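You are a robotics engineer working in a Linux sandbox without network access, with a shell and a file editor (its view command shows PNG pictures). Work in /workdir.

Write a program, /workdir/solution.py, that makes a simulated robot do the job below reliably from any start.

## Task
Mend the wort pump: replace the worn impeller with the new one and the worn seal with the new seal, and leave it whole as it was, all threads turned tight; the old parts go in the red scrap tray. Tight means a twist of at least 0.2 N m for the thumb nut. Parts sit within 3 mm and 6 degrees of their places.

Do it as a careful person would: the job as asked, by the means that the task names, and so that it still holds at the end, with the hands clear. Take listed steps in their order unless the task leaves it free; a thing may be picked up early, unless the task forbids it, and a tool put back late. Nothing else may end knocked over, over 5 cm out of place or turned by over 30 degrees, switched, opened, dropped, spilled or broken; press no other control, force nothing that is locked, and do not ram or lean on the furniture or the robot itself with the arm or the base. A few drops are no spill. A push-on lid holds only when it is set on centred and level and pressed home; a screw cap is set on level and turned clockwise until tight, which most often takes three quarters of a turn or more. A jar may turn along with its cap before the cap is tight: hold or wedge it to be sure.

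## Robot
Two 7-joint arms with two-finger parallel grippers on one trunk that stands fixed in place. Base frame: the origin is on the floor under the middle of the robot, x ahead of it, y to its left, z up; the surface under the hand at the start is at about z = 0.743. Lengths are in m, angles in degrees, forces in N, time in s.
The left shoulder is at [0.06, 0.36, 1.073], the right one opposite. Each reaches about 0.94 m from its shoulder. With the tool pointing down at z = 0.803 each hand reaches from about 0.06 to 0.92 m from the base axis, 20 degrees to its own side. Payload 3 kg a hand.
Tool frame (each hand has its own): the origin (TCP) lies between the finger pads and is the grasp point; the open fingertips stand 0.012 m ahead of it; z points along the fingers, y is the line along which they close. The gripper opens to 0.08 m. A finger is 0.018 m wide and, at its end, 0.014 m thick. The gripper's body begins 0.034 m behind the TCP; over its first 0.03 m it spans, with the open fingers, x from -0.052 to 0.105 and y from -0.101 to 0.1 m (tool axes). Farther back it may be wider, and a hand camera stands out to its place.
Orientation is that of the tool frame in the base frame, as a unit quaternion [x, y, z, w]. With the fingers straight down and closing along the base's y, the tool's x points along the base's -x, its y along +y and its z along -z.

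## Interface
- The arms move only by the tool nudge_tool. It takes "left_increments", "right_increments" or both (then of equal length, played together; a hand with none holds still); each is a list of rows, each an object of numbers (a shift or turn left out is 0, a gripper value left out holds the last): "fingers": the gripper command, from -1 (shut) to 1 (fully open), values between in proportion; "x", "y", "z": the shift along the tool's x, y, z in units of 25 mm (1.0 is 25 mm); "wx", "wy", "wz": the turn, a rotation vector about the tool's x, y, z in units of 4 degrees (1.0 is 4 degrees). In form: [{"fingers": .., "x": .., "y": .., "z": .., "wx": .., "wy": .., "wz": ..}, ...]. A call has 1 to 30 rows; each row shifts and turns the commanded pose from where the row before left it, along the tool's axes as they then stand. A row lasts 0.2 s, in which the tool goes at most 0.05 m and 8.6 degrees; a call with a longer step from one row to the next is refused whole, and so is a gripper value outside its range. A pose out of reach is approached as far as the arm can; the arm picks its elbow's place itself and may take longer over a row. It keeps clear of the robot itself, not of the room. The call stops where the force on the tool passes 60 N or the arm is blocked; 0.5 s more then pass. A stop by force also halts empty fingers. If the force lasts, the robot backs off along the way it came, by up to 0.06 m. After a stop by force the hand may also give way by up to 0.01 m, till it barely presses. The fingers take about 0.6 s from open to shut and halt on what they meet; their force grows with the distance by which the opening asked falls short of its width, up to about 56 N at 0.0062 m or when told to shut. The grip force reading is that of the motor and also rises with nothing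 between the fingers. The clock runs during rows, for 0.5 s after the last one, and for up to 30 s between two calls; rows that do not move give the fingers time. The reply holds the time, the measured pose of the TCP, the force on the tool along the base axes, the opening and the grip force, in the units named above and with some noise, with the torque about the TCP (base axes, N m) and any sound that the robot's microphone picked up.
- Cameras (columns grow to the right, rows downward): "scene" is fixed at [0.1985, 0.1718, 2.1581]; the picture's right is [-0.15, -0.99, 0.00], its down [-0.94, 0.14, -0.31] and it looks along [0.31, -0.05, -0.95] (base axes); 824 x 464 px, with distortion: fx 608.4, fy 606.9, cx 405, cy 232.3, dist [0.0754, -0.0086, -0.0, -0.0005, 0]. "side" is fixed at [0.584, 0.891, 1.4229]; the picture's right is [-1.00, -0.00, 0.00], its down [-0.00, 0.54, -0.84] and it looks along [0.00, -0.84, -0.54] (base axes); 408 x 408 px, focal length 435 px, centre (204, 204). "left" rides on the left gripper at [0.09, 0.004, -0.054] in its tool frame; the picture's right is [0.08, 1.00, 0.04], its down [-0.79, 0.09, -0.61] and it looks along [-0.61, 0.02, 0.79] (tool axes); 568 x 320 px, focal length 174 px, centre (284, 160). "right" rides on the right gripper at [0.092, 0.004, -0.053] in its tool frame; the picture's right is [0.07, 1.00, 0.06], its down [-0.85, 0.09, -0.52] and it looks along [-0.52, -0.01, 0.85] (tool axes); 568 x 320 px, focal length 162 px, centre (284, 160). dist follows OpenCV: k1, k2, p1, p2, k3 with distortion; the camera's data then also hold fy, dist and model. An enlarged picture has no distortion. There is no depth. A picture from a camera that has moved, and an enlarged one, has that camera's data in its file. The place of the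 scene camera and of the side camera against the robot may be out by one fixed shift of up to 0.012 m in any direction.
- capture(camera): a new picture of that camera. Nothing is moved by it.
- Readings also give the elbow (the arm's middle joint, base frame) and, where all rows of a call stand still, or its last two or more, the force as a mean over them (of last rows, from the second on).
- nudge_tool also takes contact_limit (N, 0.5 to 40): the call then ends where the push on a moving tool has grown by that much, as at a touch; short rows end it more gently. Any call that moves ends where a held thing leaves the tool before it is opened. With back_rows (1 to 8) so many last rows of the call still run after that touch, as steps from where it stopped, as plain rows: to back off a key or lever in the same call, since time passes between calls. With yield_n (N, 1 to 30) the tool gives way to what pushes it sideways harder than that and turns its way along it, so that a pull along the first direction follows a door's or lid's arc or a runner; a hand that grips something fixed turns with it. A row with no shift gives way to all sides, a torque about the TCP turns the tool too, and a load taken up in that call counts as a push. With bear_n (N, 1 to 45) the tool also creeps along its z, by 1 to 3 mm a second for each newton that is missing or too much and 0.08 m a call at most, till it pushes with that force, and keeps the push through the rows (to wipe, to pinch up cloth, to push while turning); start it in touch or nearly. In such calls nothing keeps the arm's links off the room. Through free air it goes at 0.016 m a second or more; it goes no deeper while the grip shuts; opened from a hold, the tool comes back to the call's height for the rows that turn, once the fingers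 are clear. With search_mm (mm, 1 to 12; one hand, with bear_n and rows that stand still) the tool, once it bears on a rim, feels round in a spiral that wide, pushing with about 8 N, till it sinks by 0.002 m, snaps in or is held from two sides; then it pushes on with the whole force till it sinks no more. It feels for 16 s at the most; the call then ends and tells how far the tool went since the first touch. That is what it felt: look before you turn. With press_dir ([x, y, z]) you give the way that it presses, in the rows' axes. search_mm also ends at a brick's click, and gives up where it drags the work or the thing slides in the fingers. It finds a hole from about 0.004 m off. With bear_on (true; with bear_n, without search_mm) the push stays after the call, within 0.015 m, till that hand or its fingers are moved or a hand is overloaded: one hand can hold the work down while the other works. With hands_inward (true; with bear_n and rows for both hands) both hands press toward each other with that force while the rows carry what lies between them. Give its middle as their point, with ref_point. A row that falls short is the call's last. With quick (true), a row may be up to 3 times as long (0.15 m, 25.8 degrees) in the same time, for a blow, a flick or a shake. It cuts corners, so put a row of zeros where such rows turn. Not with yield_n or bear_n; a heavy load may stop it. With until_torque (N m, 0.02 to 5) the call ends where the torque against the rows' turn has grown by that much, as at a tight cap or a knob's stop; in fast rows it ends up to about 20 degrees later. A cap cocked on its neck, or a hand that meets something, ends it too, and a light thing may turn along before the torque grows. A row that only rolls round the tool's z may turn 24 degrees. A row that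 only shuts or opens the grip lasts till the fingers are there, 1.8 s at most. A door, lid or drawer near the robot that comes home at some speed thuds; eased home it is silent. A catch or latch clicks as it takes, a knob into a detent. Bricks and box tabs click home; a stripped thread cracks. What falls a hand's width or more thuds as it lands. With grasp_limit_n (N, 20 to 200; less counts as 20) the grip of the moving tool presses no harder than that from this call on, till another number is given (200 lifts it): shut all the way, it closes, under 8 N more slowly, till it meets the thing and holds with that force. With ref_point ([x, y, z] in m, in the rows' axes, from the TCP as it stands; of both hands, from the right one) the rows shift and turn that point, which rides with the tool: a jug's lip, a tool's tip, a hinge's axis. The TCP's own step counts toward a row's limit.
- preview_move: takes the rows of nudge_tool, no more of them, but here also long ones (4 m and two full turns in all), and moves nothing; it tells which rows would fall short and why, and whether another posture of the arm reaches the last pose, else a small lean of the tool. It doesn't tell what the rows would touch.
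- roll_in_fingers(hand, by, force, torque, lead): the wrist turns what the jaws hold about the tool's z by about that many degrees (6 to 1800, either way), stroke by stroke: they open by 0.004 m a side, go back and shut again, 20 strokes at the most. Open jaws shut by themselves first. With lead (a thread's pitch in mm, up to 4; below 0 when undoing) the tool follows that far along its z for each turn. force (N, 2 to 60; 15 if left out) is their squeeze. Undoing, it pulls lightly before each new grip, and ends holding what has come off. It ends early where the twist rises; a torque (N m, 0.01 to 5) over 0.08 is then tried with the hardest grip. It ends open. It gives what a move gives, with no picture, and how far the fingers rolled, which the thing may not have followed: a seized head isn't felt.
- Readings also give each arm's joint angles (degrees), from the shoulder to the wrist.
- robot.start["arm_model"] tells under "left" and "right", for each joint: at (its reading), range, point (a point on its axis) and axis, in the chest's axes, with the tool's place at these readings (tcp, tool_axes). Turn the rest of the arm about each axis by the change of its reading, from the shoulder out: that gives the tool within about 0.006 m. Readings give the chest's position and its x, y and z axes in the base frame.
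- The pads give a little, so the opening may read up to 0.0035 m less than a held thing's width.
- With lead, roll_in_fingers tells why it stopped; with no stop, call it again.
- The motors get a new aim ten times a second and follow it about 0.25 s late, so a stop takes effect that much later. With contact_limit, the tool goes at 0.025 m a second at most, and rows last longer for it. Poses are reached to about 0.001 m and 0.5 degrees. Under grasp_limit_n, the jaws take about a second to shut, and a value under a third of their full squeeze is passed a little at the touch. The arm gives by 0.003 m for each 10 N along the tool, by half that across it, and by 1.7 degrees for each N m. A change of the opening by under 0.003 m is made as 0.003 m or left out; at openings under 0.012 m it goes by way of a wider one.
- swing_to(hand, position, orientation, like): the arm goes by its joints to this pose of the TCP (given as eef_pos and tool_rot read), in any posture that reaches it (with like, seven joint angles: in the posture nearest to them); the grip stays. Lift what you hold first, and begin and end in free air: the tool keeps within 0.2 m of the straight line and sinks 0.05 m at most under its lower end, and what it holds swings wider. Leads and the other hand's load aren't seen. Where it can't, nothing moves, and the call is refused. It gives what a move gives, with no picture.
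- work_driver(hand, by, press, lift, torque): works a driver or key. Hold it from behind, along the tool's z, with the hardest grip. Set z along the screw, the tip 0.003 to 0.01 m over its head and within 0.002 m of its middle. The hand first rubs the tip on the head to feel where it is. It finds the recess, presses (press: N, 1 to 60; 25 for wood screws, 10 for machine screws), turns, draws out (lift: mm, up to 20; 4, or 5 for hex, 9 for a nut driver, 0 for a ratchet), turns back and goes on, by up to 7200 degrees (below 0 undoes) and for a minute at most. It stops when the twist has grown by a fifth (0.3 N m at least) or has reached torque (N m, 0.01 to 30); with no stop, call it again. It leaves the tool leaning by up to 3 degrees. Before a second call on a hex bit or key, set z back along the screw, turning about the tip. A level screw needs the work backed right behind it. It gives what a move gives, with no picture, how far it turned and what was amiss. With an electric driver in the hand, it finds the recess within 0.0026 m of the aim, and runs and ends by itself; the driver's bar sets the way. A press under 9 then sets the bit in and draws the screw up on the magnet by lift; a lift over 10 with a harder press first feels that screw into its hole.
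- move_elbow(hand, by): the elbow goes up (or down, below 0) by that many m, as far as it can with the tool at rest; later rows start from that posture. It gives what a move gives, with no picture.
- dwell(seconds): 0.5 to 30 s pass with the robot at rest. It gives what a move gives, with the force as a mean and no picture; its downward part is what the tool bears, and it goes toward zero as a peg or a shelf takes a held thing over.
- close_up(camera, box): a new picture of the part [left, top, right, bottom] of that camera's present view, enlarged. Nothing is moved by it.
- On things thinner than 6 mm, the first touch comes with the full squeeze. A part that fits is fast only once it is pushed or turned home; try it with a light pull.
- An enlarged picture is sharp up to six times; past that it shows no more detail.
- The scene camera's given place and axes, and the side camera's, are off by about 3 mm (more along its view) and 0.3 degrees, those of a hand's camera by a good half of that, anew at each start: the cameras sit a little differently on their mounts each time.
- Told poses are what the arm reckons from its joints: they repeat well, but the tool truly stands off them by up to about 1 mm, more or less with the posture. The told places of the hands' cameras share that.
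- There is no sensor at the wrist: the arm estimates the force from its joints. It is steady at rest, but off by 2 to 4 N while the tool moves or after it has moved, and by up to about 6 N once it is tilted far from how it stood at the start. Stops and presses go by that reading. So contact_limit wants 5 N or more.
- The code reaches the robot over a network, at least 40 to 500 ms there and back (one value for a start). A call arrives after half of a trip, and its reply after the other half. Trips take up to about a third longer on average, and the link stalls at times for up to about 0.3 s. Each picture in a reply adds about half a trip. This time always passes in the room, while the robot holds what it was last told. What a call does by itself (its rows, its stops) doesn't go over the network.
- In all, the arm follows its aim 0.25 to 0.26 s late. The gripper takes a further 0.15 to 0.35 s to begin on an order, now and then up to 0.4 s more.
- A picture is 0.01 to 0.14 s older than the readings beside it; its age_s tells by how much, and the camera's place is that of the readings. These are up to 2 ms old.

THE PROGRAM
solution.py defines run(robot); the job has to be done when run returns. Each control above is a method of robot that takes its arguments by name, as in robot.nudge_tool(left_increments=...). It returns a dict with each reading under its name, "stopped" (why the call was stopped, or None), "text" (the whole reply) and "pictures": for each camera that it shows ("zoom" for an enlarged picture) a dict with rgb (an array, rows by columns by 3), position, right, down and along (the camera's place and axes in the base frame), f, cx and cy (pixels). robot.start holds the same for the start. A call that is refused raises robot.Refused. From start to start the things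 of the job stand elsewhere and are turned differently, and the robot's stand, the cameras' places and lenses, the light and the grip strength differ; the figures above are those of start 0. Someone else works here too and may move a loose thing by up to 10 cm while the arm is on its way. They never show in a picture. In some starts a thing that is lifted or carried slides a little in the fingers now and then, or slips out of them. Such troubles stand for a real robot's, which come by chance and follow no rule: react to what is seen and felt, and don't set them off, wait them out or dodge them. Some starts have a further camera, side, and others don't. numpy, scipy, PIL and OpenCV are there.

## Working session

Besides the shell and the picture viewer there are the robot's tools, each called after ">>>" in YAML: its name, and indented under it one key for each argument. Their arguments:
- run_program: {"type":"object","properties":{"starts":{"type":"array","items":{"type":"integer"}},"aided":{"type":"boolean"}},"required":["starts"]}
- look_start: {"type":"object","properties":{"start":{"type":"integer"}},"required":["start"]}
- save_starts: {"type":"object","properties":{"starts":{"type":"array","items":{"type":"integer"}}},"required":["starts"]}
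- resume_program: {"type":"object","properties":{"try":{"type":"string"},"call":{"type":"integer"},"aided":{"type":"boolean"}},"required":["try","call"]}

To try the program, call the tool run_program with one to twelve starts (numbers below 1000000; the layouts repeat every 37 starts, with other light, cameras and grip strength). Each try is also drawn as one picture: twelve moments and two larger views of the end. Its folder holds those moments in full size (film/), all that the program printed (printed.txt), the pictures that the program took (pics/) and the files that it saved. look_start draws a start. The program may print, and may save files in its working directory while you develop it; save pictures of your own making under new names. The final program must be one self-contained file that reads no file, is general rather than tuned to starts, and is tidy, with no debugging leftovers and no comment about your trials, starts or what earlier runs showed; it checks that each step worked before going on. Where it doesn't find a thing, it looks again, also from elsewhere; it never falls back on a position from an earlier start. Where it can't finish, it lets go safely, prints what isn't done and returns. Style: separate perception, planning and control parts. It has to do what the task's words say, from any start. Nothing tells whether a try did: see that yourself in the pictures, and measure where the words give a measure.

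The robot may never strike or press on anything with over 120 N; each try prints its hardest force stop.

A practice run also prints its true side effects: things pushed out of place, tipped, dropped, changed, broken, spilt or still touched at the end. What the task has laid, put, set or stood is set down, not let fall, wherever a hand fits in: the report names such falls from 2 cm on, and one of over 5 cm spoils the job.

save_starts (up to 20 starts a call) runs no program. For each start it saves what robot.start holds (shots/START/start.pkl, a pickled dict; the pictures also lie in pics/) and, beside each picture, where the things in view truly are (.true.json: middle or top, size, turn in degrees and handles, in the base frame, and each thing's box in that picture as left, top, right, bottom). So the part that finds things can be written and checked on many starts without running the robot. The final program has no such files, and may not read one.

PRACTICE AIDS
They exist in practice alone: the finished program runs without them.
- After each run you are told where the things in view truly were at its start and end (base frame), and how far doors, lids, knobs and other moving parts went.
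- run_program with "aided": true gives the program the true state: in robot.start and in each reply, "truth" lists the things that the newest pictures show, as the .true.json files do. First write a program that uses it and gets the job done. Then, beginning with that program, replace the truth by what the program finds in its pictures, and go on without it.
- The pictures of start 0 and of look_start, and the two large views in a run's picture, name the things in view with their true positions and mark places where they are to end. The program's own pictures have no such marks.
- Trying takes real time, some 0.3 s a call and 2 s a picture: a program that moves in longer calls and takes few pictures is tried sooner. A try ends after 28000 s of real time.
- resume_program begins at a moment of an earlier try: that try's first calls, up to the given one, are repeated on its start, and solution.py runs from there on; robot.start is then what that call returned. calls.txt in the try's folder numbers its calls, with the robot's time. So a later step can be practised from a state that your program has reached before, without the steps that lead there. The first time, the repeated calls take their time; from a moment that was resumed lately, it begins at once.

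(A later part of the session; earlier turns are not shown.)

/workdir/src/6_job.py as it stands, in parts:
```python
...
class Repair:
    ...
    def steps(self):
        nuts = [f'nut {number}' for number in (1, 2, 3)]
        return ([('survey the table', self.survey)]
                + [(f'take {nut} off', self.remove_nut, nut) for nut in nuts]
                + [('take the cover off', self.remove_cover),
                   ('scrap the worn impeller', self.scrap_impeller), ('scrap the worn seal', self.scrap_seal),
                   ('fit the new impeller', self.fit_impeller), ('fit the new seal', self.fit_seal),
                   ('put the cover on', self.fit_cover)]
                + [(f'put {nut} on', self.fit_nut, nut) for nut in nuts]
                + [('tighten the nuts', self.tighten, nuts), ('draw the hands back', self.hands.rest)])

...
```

```bash
cd /workdir; cat dev/l.sh; grep -h "press_home" runs/051_*/log.txt | awk '{print $4,$NF}' | tr '\n' ';'; echo; a=$(grep -n "===== scrap the worn seal" runs/051_start1/log.txt | head -1 | cut -d: -f1); sed -n "$a,+32p" runs/051_start1/log.txt | sed -e 's/worn seal//; s/ l0 w[0-9.]*//; s/mv \[[^]]*\]//; s/  */ /g' | cut -c1-110; tail -8 runs/051_start1/log.txt | head -3 | cut -c1-150; grep -B8 -m1 "no room" runs/051_start1/log.txt | cut -c1-150
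```

```text
# l.sh RUN FROM TO [grep]
awk -v a=$2 -v b=$3 '$1>=a && $1<=b' /workdir/runs/$1/log.txt | grep -E "${4:-.}" | sed 's/  */ /g; s/\[ /[/g; s/ \]/]/g; s/ mv \[0. 0. 0.\]//; s/^ *\([0-9]*\) [0-9]* /\1 /' | cut -c1-${W:-135}
True 0.5;True -0.1;True -0.1;True 0.1;True 0.5;True -0.2;True -0.2;True 0.3;True 0.1;True -0.3;True -0.5;True -0.1;
 291 505 ===== scrap the 
 301 523 lift_seal [0.638 0.165 0.865] tilt 0/0 ERR [0. 0.6 0.2] (stale) 
 303 524 !MOVED [0.638 0.164 0.865] -> [0.64 0.159 0.87 ] -92.0 -94.0 21
 303 524 sight True l y20 [0.639 0.159 0.871] tilt 21/21 ERR [-0.7 -0.2 0.5] sup 0.80
 307 534 shove_seal [0.639 0.159 0.871] tilt 21/20 ERR [-4.7 9.8 0.5] 
 310 536 sight True l y-78 [0.641 0.153 0.874] tilt 18/20 ERR [-2.7 4.4 3.9] sup 0.66
 314 544 shove_seal [0.641 0.153 0.874] tilt 18/20 ERR [-2.7 4.4 3.9] 
 317 546 sight True l y-74 [0.642 0.156 0.875] tilt 14/20 ERR [-2.3 7.4 5.3] sup 0.57
 321 555 shove_seal [0.642 0.156 0.875] tilt 14/20 ERR [-3.3 8.4 5.3] 
 324 557 sight True l y-65 [0.64 0.157 0.877] tilt 15/20 ERR [-4.6 9.2 6.8] sup 0.57
 331 569 grasp False l y-48 [0.64 0.157 0.877] tilt 15/21 ERR [1.4 0.2 6.8] 
 333 570 sight True l y-48 [0.639 0.158 0.87 ] tilt 20/21 ERR [-0.1 0.6 0.3] sup 0.72
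 337 579 shove_seal [0.639 0.158 0.87 ] tilt 20/20 ERR [-5.1 9.6 0.3] 
 340 581 sight True l y-82 [0.644 0.155 0.874] tilt 17/20 ERR [0.2 6.6 4.5] sup 0.57
 344 589 shove_seal [0.644 0.155 0.874] tilt 17/20 ERR [0.2 6.6 4.5] 
 347 592 sight True l y-58 [0.64 0.156 0.876] tilt 15/20 ERR [-3.9 7.5 5.9] sup 0.58
 354 604 grasp False l y-57 [0.64 0.156 0.876] tilt 15/21 ERR [ 9.1 -4.5 5.9] 
 356 605 sight True l y-57 [0.631 0.16 0.87 ] tilt 21/21 ERR [-0. 0.3 0.2] sup 0.86
 360 615 shove_seal [0.631 0.16 0.87 ] tilt 21/20 ERR [9. 2.3 0.2] 
 363 617 sight True l y-149 [0.638 0.163 0.872] tilt 16/20 ERR [15.8 5.3 1.5] sup 0.54
 369 633 lift_seal [0.638 0.163 0.872] tilt 16/20 ERR [15.8 4.3 1.5] 
 372 635 sight True l y20 [0.622 0.159 0.869] tilt 23/20 ERR [-0.5 -0. -0.7] sup 0.87
 372 635 TROUBLE the does not come off
 375 639 ===== scrap the 
 377 640 sight True l y20 [0.622 0.159 0.869] tilt 23/20 ERR [-0.3 -0.2 -0.7] sup 0.84
 383 649 gauge l y-21 [0.622 0.158 0.871] tilt 17/17 ERR [-0. 0.1 -0.7] sup 0.91
 383 649 grasp True l y-21 [0.622 0.158 0.871] tilt 17/17 ERR [-0. 0.1 -0.7] 
 386 657 !SLID [ -1.2 -24.6 12.9] [ -0.7 -24.7 12.8] tilt 17 8
 390 663 REFUSED swing_to was refused: it found no way there; nothing moved {'hand': 'left', 'position': [0.27
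 391 668 !SLID [ -0.7 -24.7 12.8] [ -0.1 -25.1 11.2] tilt 8 14
 392 668 check_tray False l y0 [0.281 0.576 1.109] tilt 18/14 ERR [ 0.1 0.7 -2.3] 
 393 668 REFUSED swing_to was refused: it found no way there; nothing moved {'hand': 'left', 'position': [0.64
 394 676 !SLID [ -0.1 -25.1 11.2] [ -0.4 -25.5 10.2] tilt 14 3
 566  970 sight False l y-53 l0 w41.9 nut 2 [0.397 0.178 0.757] tilt 0/180 ERR [-2.2 -2.4  0.3] mv [0. 0. 0.]  sup 0.29
 570  976 search   nut 2 [0.397 0.178 0.757] tilt 0/180 ERR [-2.1 -2.4  0.3]   sup 1.00
 573  982 sight False l y-54 l0 w41.9 nut 2 [0.397 0.178 0.757] tilt 0/180 ERR [-2.1 -2.4  0.3] mv [0. 0. 0.]  sup 0.25
 563  965 search   nut 2 [0.397 0.178 0.757] tilt 0/180 ERR [-2.2 -2.4  0.3]   sup 1.00
 566  970 sight False l y-53 l0 w41.9 nut 2 [0.397 0.178 0.757] tilt 0/180 ERR [-2.2 -2.4  0.3] mv [0. 0. 0.]  sup 0.29
 570  976 search   nut 2 [0.397 0.178 0.757] tilt 0/180 ERR [-2.1 -2.4  0.3]   sup 1.00
 573  982 sight False l y-54 l0 w41.9 nut 2 [0.397 0.178 0.757] tilt 0/180 ERR [-2.1 -2.4  0.3] mv [0. 0. 0.]  sup 0.25
 577  988 search   nut 2 [0.398 0.179 0.757] tilt 180/180 ERR [-0.8 -0.9  0.3]   sup 0.94
 580 1005 sight True l y-60 l0 w41.9 nut 2 [0.399 0.181 0.757] tilt 180/180 ERR [-0.4  0.5  0.3] mv [0.4 1.4 0. ]  sup 0.84
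 584 1010  gauge  l y-60 l0 w23.8 nut 2 [0.399 0.181 0.757] tilt 180/180 ERR [-0.1  0.7  0.3] mv [0. 0. 0.]  sup 0.78
 584 1010 grasp True l y-60 l0 w23.8 nut 2 [0.399 0.181 0.757] tilt 180/180 ERR [-0.1  0.7  0.3]   
 584 1010 TROUBLE no room to put the nut 2 down
```

```bash
cd /workdir && ls -l --time-style=full-iso runs/051_*/log.txt runs/051_*/solution.py runs/051_*/film.png | awk '{print $7,$9}' | cut -c1-8,19-; grep -h "thumb nut\|nut 2" runs/051_start1/log.txt | head -14 | cut -c1-140; echo; grep -h -B6 -A3 "slipped" runs/051_start7/log.txt | cut -c1-140; echo; grep -h -B5 -A7 "slipped" runs/051_start25/log.txt | cut -c1-140
```

```text
00:00:00 runs/051_start1/film.png
22:38:51 runs/051_start1/log.txt
22:23:12 runs/051_start1/solution.py
00:00:00 runs/051_start23/film.png
22:48:27 runs/051_start23/log.txt
22:23:07 runs/051_start23/solution.py
00:00:00 runs/051_start25/film.png
23:13:12 runs/051_start25/log.txt
22:23:12 runs/051_start25/solution.py
00:00:00 runs/051_start7/film.png
00:10:42 runs/051_start7/log.txt
22:23:10 runs/051_start7/solution.py
  33   49    nut 2 [0.68  0.143 0.894] tilt 0/0 ERR [-0.6 -0.3  0.4]
 104  178 ===== take nut 2 off
 165  291 gauge  l y80 l0 w23.6 nut 2 [0.681 0.143 0.937] tilt 0/0 ERR [-0.2 -0.4  1.4] mv [0. 0. 0.]  sup 1.00
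 169  298 gauge  l y80 l0 w23.6 nut 2 [0.456 0.244 0.817] tilt 0/0 ERR [-0.4 -0.5  1.1] mv [0. 0. 0.]  sup 1.00
 176  307 sight True l y80 l0 w42.7 nut 2 [0.455 0.245 0.757] tilt 0/0 ERR [-0.3  0.2  0.3] mv [ 0.1 -0.2  0. ]  sup 1.00
 238  420 !SLID thumb nut [-0.3  0.4 18. ] [-0.2  0.3 20.6] tilt 1 1
 509  865 !SLID thumb nut [ 0.   0.1 17.3] [-0.6  0.6 19.5] tilt 0 0
 547  940 ===== put nut 2 on
 551  949  !MOVED thumb nut [0.454 0.244 0.757] -> [0.436 0.224 0.76 ] 28.0 -102.0 137
 551  949 sight True l y-60 l0 w41.9 nut 2 [0.452 0.241 0.757] tilt 0/137 ERR [16.  17.2 -2.7] mv [-2.6 -4.1  0. ]  sup 0.69
 552  950  !MOVED thumb nut [0.436 0.224 0.76 ] -> [0.399 0.18  0.757] -102.0 -110.0 180
 556  957 grasp False l y-60 l0 w41.9 nut 2 [0.452 0.241 0.757] tilt 0/180 ERR [53.  61.2  0.3]   
 559  959 sight False l y-60 l0 w41.9 nut 2 [0.452 0.241 0.757] tilt 0/180 ERR [53.  61.2  0.3] mv [0. 0. 0.]  sup 0.08
 563  965 search   nut 2 [0.397 0.178 0.757] tilt 0/180 ERR [-2.2 -2.4  0.3]   sup 1.00

 324  594 sight True l y-88 l0 w60.7 new impeller [0.691 0.47  0.768] tilt 0/0 ERR [-0.7  1.6 -1.1] dy -0.0 mv [-1.2  0.4  0. ]  sup 0.90
 328  601  gauge  l y-88 l0 w45.5 new impeller [0.691 0.47  0.768] tilt 0/0 ERR [-1.   1.6 -1.1] dy -0.0 mv [0. 0. 0.]  sup 0.79
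 328  601 grasp True l y-88 l0 w45.5 new impeller [0.691 0.47  0.768] tilt 0/0 ERR [-1.   1.6 -1.1] dy -0.0   
 330  605 !MOVED new impeller [0.693 0.467 1.124] -> [0.348 0.467 0.78 ] -141.0 -128.0 91
 330  605 !MOVED pump cover [0.4264 0.5301 0.781 ] -> [0.4204 0.5348 0.781 ] -75.0 -66.0 0
 330  605 TEXT heard: thud, thud, thud, thud
 330  605 TROUBLE the new impeller slipped out of the fingers
 331  606 !MOVED new impeller [0.348 0.467 0.78 ] -> [0.188 0.429 0.058] -128.0 116.0 31
 331  606 TEXT heard: thud
 332  608 !MOVED new impeller [0.188 0.429 0.058] -> [-0.476  0.268  0.029] 116.0 84.0 180

 147  298 sight True l y90 l0 w45.4 nut 2 [0.53  0.365 0.772] tilt 0/0 ERR [-0.8 -0.2 -0.5] mv [ 0.  -0.2  0. ]  sup 0.98
 147  298 ===== take nut 3 off
 208  429 gauge  l y85 l0 w27.4 nut 3 [0.667 0.236 0.972] tilt 0/0 ERR [-0.1  0.2 -0.8] mv [0. 0. 0.]  sup 0.97
 209  432 !MOVED thumb nut [0.62  0.08  0.772] -> [0.615 0.145 0.81 ] 95.0 -64.0 129
 209  432 TEXT heard: thud
 209  432 TROUBLE the nut 3 slipped out of the fingers
 210  433 !MOVED thumb nut [0.62  0.08  0.772] -> [0.538 0.029 0.762] 95.0 -93.0 77
 214  438  sight False l y85 l0 w79.9 nut 3 [0.667 0.236 0.935] tilt 0/0 ERR [ 47.  156.2 163.4] mv [0. 0. 0.]  sup 0.27
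 216  442  sight False l y-5 l0 w79.9 nut 3 [0.667 0.236 0.935] tilt 0/0 ERR [ 47.  156.2 163.4] mv [0. 0. 0.]  sup 0.26
 218  446  sight False l y-95 l0 w79.9 nut 3 [0.667 0.236 0.935] tilt 0/0 ERR [ 47.  156.2 163.4] mv [0. 0. 0.]  sup 0.22
 220  451  sight False l y-185 l0 w79.9 nut 3 [0.667 0.236 0.935] tilt 0/0 ERR [ 47.  156.2 163.4] mv [0. 0. 0.]  sup 0.21
 230  458 search   nut 3 [0.539 0.028 0.762] tilt 77/77 ERR [ 1.  -0.6  0.1]   sup 0.89
 230  458 ===== take nut 3 off
--
 588 1280  gauge  l y-97 l20 w27.9 nut 3 [0.536 0.028 0.762] tilt 78/78 ERR [-0.7 -1.8  0.1] mv [0. 0. 0.]  sup 0.93
 588 1280 grasp True l y-97 l20 w27.9 nut 3 [0.536 0.028 0.762] tilt 78/78 ERR [-0.7 -1.8  0.1]   
 590 1285 !SLID thumb nut [-10.3   0.4  12.1] [-10.9   0.3  12.8] tilt 78 1
 591 1285 gauge  l y-97 l-58 w27.7 nut 3 [0.618 0.081 0.83 ] tilt 3/1 ERR [-1.8  0.4 -1.9] mv [-0.3  0.8 -1. ]  sup 0.98
 592 1287 !MOVED thumb nut [0.62  0.081 0.832] -> [0.616 0.045 0.77 ] -104.0 -123.0 59
 592 1287 TROUBLE the nut 3 slipped out of the fingers
 593 1288 !MOVED thumb nut [0.616 0.045 0.77 ] -> [0.616 0.044 0.762] -123.0 -147.0 77
 599 1299 search   nut 3 [0.617 0.044 0.762] tilt 77/77 ERR [ 0.8 -0.4  0.1]   sup 0.91
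 599 1299 ===== put nut 3 on
 602 1320 sight True l y-96 l-52 w46.1 nut 3 [0.616 0.044 0.762] tilt 77/77 ERR [-0.3 -0.4  0.1] mv [-0.9  0.1  0. ]  sup 0.75
 606 1327  gauge  l y-96 l-52 w27.3 nut 3 [0.617 0.044 0.762] tilt 77/79 ERR [-0.2 -0.5  0.1] mv [0. 0. 0.]  sup 0.90
 606 1327 grasp True l y-96 l-52 w27.3 nut 3 [0.617 0.044 0.762] tilt 77/79 ERR [-0.2 -0.5  0.1]   
 608 1333 !SLID thumb nut [ 6.1  0.3 18.3] [ 4.8  1.1 19.4] tilt 79 2
```

```bash
cd /workdir && wc -l src/*.py && cat src/1_head.py src/2a_view.py
```

```text
  160 src/1_head.py
  191 src/2a_view.py
  286 src/2b_parts.py
  315 src/3_plan.py
  234 src/4_control.py
  340 src/5_handling.py
  390 src/6_job.py
 1916 total
"""Mend the wort pump: new impeller and seal in, worn ones in the scrap tray, cover back on and nuts tight.

After the model of the work come four parts: perception (pictures to places), planning (places to hand poses),
control (hand poses to robot calls) and the job, which strings them together and checks each step.
Lengths are in m and angles in degrees, in the robot's base frame.
"""
from collections import namedtuple
from functools import cached_property
from itertools import permutations, product

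import cv2
import numpy as np
from scipy import ndimage
from scipy.optimize import least_squares
from scipy.spatial.transform import Rotation

# ======================================================================================================
# Model
# ======================================================================================================

# The pump at scale 1; the scale is measured. *_Z are heights over the table.
PLATE_R, PLATE_Z, FLANGE_R, FLANGE_Z = 0.09, 0.012, 0.063, 0.1295
SEAT_Z, SPIGOT_R, SPIGOT_Z, PIN_Z = 0.1343, 0.0247, 0.143, 0.156
STUD_CIRCLE, STUD_ANGLES, STUD_Z = 0.05145, np.array([180, 65, -65]), 0.160
BETWEEN_STUDS = np.array([22, 32, 43, 90, 137, 148, 158])
IMPELLER_Z, COVER_Z, INLET_R, BORE_R = 0.157, 0.2058, 0.0115, 0.0083
NUT_SEATED_Z, NUT_ENTERED_Z, PITCH = 0.189, 0.195, 0.001

# Each kind of part at scale 1: its size, how wide it is between the fingers and how far below its top it is taken.
Kind = namedtuple('Kind', 'radius height foot_radius grip_width grip_depth')
NUT = Kind(0.0136, 0.0412, 0.0075, 0.026, 0.002)
COVER = Kind(0.073, 0.0665, 0.030, 0.023, 0.0152)
IMPELLER = Kind(0.0226, 0.0433, 0.0161, 0.044, -0.001)
SEAL = Kind(0.030, 0.005, 0.030, 0.005, -0.0078)
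# The tilts in which each kind comes to rest: upright, on its side and on its head.
TILTS = {NUT: (0, 77.5, 180), IMPELLER: (0, 77.5, 180), COVER: (0,), SEAL: (0,)}

# The surroundings, which do not scale.
ROUGH_TABLE_Z = 0.743
WORK_MIDDLE, WORK_REACH = (0.68, 0.0), (0.48, 0.85)       # the part of the room ahead that is looked at
REST_H, TRAY_FLOOR, TRAY_H = 0.016, 0.004, 0.033

FINGERTIP = 0.012      # how far the fingertips stand ahead of the TCP
SIDES = ('left', 'right')
UP = np.array([0.0, 0.0, 1.0])

# A hand pose: the TCP, the turn about the vertical and the lean about the fingers' closing line.
Pose = namedtuple('Pose', 'pos yaw lean')
# Where a part belongs on the pump: the middle of its top and its yaw.
Seat = namedtuple('Seat', 'top yaw')
# The scrap tray: the middle of its floor, the heading of its long side and its size.
Tray = namedtuple('Tray', 'middle yaw length width')


class Trouble(Exception):
    """A step did not work."""


class Refusal(Trouble):
    """The robot refused a call."""


class Pump:
    """The fixed body of the pump: the foot of its axis, its scale and the heading of the cover's outlet."""

    def __init__(self, foot, scale, outlet):
        self.foot, self.scale, self.outlet = foot, scale, outlet

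    def axis(self, height):
        return self.foot + height * self.scale * UP

    def studs(self, height):
        return self.axis(height) + STUD_CIRCLE * self.scale * heading(self.outlet + STUD_ANGLES)

    def carries(self, part):
        return bool(apart(part.top, self.foot) < FLANGE_R * self.scale and part.top[2] > self.axis(FLANGE_Z)[2])

    def between_studs(self, angle):
        """The nearest direction to this one in which fingers on either side of the axis clear the studs."""
        return angle + min(wrap(self.outlet + BETWEEN_STUDS - angle, 180), key=abs)


class Part:
    """A loose part as last known: the middle of its top, and its own axes, of which the last points up when it stands."""

    def __init__(self, name, kind, scale, seat=None, fitted=False):
        self.name, self.kind, self.scale = name, kind, scale
        self.radius, self.height, self.foot_radius, self.grip_width, self.grip_depth = (scale * size for size in kind)
        self.seat = seat
        self.top, self.axes = (seat.top, about_z(seat.yaw)) if seat else (None, np.eye(3))
        self.fitted = fitted        # whether it is on the pump
        self.felt = fitted          # whether its place is known better than one picture can tell
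        self.lost = False           # whether it has to be searched for

    foot = property(lambda self: self.top - self.height * self.axes[:, 2])
    middle = property(lambda self: (self.top + self.foot) / 2)
    yaw = property(lambda self: bearing(self.axes[:, 0]))
    tilt = property(lambda self: np.degrees(np.arccos(np.clip(self.axes[2, 2], -1, 1))))

    def rise(self, tilt):
        """How high the middle of its top is over its lowest point, at this tilt."""
        tilt = np.radians(tilt)
        return max(self.height * np.cos(tilt) + self.foot_radius * np.sin(tilt), self.radius * np.sin(tilt))


def heading(angle):
    """Level unit vectors at these angles from the x axis."""
    angle = np.radians(angle)
    return np.stack([np.cos(angle), np.sin(angle), np.zeros_like(angle)], axis=-1)


def bearing(vector):
    return float(np.degrees(np.arctan2(vector[1], vector[0])))


def wrap(angle, period=360):
    return (angle + period / 2) % period - period / 2


def unit(vectors):
    return vectors / np.linalg.norm(vectors, axis=-1, keepdims=True)


def at(point, z):
    """The point at height z over or under this one."""
    return np.array([point[0], point[1], z])


def apart(a, b):
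    """Level distance."""
    return np.linalg.norm(np.asarray(a)[..., :2] - np.asarray(b)[..., :2], axis=-1)


def about_z(angle):
    return np.column_stack([heading(float(angle)), heading(angle + 90.0), UP])


def about(axis, angle):
    return Rotation.from_rotvec(angle * axis, degrees=True).as_matrix()


def tool_axes(pose):
    return Rotation.from_euler('ZY', [pose.yaw, -pose.lean], degrees=True).as_matrix() @ np.diag([-1.0, 1.0, -1.0])


def shifted(pose, by):
    return pose._replace(pos=pose.pos + by)


def raised(pose, by):
    return shifted(pose, by * UP)


def line(start, end, step, turn):
    """Evenly spaced poses after start, up to end, no more than step and turn apart."""
    count = max(np.linalg.norm(end.pos - start.pos) / step, np.hypot(end.yaw - start.yaw, end.lean - start.lean) / turn)
    shares = np.linspace(0, 1, int(np.ceil(max(count, 1))) + 1)[1:]
    return [Pose(*(a + (b - a) * share for a, b in zip(start, end))) for share in shares]


# ======================================================================================================
# Perception
# ======================================================================================================

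# Weights on log red, green and blue: in these tones the wanted things stand out dark.
GREY, RED, NOT_BLUE = np.array([0.35, 0.45, 0.2]), np.array([0.7, 0.3, 0.0]), np.array([1.0, 0.0, -1.0])
# Brightness and, stressed, the two colour differences: for edges that may show in any of them.
ANY_TONE = np.array([GREY, [1.5, -1.5, 0], [0.6, 0.6, -1.2]]).T


class View:
    """A picture with its camera's geometry. hand is the TCP, tool axes and opening of the hand that took it."""

    def __init__(self, picture, error=0.0, hand=None):
        self.rgb = np.asarray(picture['rgb'], np.float32)
        self.place = np.asarray(picture['position']) + error
        self.axes = np.array([picture['right'], picture['down'], picture['along']])
        self.focal = np.array([picture['f'], picture.get('fy', picture['f'])])
        self.centre = np.array([picture['cx'], picture['cy']]) - 0.5
        self.dist = np.array(picture.get('dist', np.zeros(5)), float)
        self.hand = hand

    def depth(self, points):
        return (points - self.place) @ self.axes[2]

    def pixel_size(self, point):
        return max(self.depth(point), 0.02) / self.focal[0]

    def pixels(self, points):
        local = (points - self.place) @ self.axes.T
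        flat = local[..., :2] / np.maximum(local[..., 2:], 1e-3)
        if self.dist.any():
            k1, k2, p1, p2, k3 = self.dist
            r2 = np.minimum((flat * flat).sum(axis=-1, keepdims=True), 1.5)
            flat = flat * (1 + k1 * r2 + k2 * r2 ** 2 + k3 * r2 ** 3 + 2 * flat @ [[p2], [p1]]) + r2 * [p2, p1]
        return flat * self.focal + self.centre

    def at_height(self, point, z):
        """Where the line of sight through the point has this height."""
        return self.place + (point - self.place) * (z - self.place[2]) / (point[2] - self.place[2])

    @cached_property
    def tones(self):
        """Log colours: their differences do not depend on the light."""
        return np.log(cv2.GaussianBlur(self.rgb, (0, 0), 0.9) + 12)

    @cached_property
    def slopes(self):
        smooth, level = (cv2.GaussianBlur(self.rgb, (0, 0), blur) for blur in (0.9, 4))
        return [np.gradient(smooth, axis=axis) / (level + 20) for axis in (1, 0)]

    @cached_property
    def clear(self):
        """1 where the picture is not covered by the hand's own fingers or palm."""
        mask = np.ones(self.rgb.shape[:2], np.float32)
        if self.hand:
            pos, axes, opening = self.hand
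            blocks = [[(x, y, -0.034) for x in (-0.2, 0.022) for y in (-0.11, 0.11)]]
            for outline in (((0, 0.012), (0.015, 0.012), (0, -0.007), (0.016, -0.007)),
                            ((0.002, -0.007), (0.016, -0.007), (0.012, -0.034), (0.033, -0.034))):
                blocks += [[(x, sign * (opening / 2 + y), z) for x in (-0.01, 0.01) for y, z in outline]
                           for sign in (-1, 1)]
            for block in blocks:
                corners = self.pixels(pos + np.array(block) @ axes.T)
                cv2.fillConvexPoly(mask, cv2.convexHull(np.round(corners).astype(np.int32)), 0)
        return cv2.erode(mask, np.ones((5, 5), np.uint8), borderValue=0)

    def shows(self, points):
        return sample(self.clear, self.pixels(points)) > 0.5


def sample(image, pixels):
    """The image's values at these pixel coordinates."""
    grid = np.atleast_2d(pixels).astype(np.float32)
    values = cv2.remap(image, grid.reshape(-1, *grid.shape[-2:]), None, cv2.INTER_LINEAR, borderMode=cv2.BORDER_REPLICATE)
    return values.reshape(pixels.shape[:-1] + image.shape[2:])


def level_grid(middle, reach, step):
    """Points on a level square, or with two reaches an oblong, round the middle."""
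    x, y = (np.arange(-half, half + step / 2, step) for half in np.broadcast_to(reach, 2))
    return middle + np.stack(np.broadcast_arrays(x[:, None], y, 0.0), axis=-1)


# ---- Edges. Each has a point, a direction along the edge and one toward its lighter side (zero if not known).

def arc(radius, z, lighter=0, start=0, span=360, middle=0.0):
    """A level arc; lighter is 1 if the outside is the lighter, -1 if the inside is."""
    count = int(max(np.radians(span) * radius / 0.0015, span / 15, 1))
    angles = start + span * (np.arange(count) + 0.5) / count
    return np.stack([middle + radius * heading(angles) + z * UP, heading(angles + 90), lighter * heading(angles)], axis=1)


def straight(a, b, lighter=(0, 0, 0), step=0.0015):
    a, b = np.array(a, float), np.array(b, float)
    count = int(max(np.linalg.norm(b - a) / step, 1))
    points = a + (b - a) * ((np.arange(count) + 0.5) / count)[:, None]
    return np.stack(np.broadcast_arrays(points, unit(b - a), np.array(lighter, float)), axis=1)


def cylinder(radius, top, bottom, eye, lighter=0):
    """The outline of an upright cylinder as seen from the eye."""
    toward, half = bearing(eye), np.degrees(np.arccos(min(radius / np.hypot(*eye[:2]), 0.99)))
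    near, far = (toward - half, 2 * half), (toward + half, 360 - 2 * half)
    sides = [straight(radius * out + top * UP, radius * out + bottom * UP, lighter * out)
             for out in heading(toward + np.array([-half, half]))]
    return np.vstack([arc(radius, top, lighter, *(far if eye[2] > top else near)),
                      arc(radius, bottom, lighter, *(near if eye[2] > bottom else far))] + sides)


def unhidden(edges, eye, radius, heights):
    """The edges that are not behind level discs of this radius at these heights."""
    for z in heights:
        share = (z - edges[:, 0, 2]) / (eye[2] - edges[:, 0, 2])
        crossing = edges[:, 0] + share[:, None] * (eye - edges[:, 0])
        edges = edges[(share < 1e-6) | (share > 1) | (apart(crossing, (0, 0)) > radius + 0.001)]
    return edges


def carried(edges, pos, axes):
    """Edges given in a frame, in the base frame."""
    return edges @ axes.T + np.array([pos, np.zeros(3), np.zeros(3)])


def contrast(view, outline, tone, pos, axes, shifts):
    """How well an outline, roughly placed, shows at each of these shifts; 1 at best."""
    edges = carried(outline((view.place - pos) @ axes), pos, axes)
    edges = edges[::max(len(edges) // max(40, 20000 // len(shifts)), 1)]
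    across = unit(np.cross(edges[:, 1], edges[:, 0] - view.place)) * max(0.0011, view.pixel_size(pos))
    side = np.sign((across * edges[:, 2]).sum(axis=1))
    one, other = (view.pixels(edges[:, 0] + sign * across + shifts[:, None]) for sign in (1, -1))
    step = sample(view.tones, one) - sample(view.tones, other)
    step = np.where(side, side * (step @ tone), np.linalg.norm(step @ ANY_TONE, axis=-1) - 0.1)
    return (np.tanh(step / 0.2) * sample(view.clear, one)).mean(axis=1)


def match_edges(view, edges, tone, reach):
    """The best edge in the picture within reach (pixels) of each: its pixel, normal, weight and distance."""
    pixel = view.pixels(edges[:, 0])
    along, lighter = (view.pixels(edges[:, 0] + 1e-4 * edges[:, i]) - pixel for i in (1, 2))
    normal = unit(along[:, ::-1] * [1, -1] + 1e-12)
    side = np.sign((lighter * normal).sum(axis=1))[:, None]
    offsets = np.arange(-reach - 0.5, reach + 0.6, 0.25)
    probes = pixel[:, None] + offsets[:, None] * normal[:, None]
    slope = sum(sample(view.slopes[i], probes) * normal[:, i, None, None] for i in (0, 1))
    strength = np.where(side, side * (slope @ tone), np.linalg.norm(slope @ ANY_TONE, axis=-1))
    peaks = (strength[:, 1:-1] >= strength[:, 2:]) & (strength[:, 1:-1] > strength[:, :-2])
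    merit = peaks * strength[:, 1:-1] * (1 - 0.5 * (offsets[1:-1] / reach) ** 2)
    distance = offsets[1:-1][merit.argmax(axis=1)]
    weight = np.clip((merit.max(axis=1) - 0.008) / 0.025, 0, 1) * view.shows(edges[:, 0])
    return pixel + distance[:, None] * normal, normal, weight, np.abs(distance)


def fit_frame(views, outline, tone, pos, axes, spread, reach, basis=np.eye(3)):
    """Move a frame so that its edges lie on those in the pictures.

    outline(eye) gives the edges seen from that place, both in the frame. spread is how far the frame may be off:
    three shifts and three turns, along the basis. Returns the frame and the share of its edges that was found.
    """
    spread = np.concatenate([spread[:3], np.radians(spread[3:])])
    change = np.zeros(6)

    def frame(change):
        shift, turn = (change * spread).reshape(2, 3) @ basis.T
        return pos + shift, Rotation.from_rotvec(turn).as_matrix() @ axes

    def matches(reach):
        here, turned = frame(change)
        for view in views:
            edges = outline((view.place - here) @ turned)
            reach_px = max(reach / view.pixel_size(here), 2)
            yield (view, edges[:, 0], reach_px) + match_edges(view, carried(edges, here, turned), tone, reach_px)

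    def misfit(change, found):
        here, turned = frame(change)
        errors = [0.3 * change]
        for view, points, reach_px, pixel, normal, weight, _ in found:
            off = ((view.pixels(here + points @ turned.T) - pixel) * normal).sum(axis=1) / (0.3 * reach_px)
            errors.append(np.sign(off) * np.sqrt(weight * np.log1p(off * off)))
        return np.concatenate(errors)

    for step_reach in np.geomspace(reach, 0.0006, 5):
        change = least_squares(misfit, change, args=(list(matches(step_reach)),), method='lm', xtol=1e-4).x
    here, turned = frame(change)
    found = seen = 0
    for view, points, _, _, _, weight, distance in matches(0.002):
        found += (weight * (distance < max(0.0005 / view.pixel_size(here), 1.3))).sum()
        seen += max(view.shows(here + points @ turned.T).sum(), 0.7 * len(points))
    return here, turned, found / seen
```

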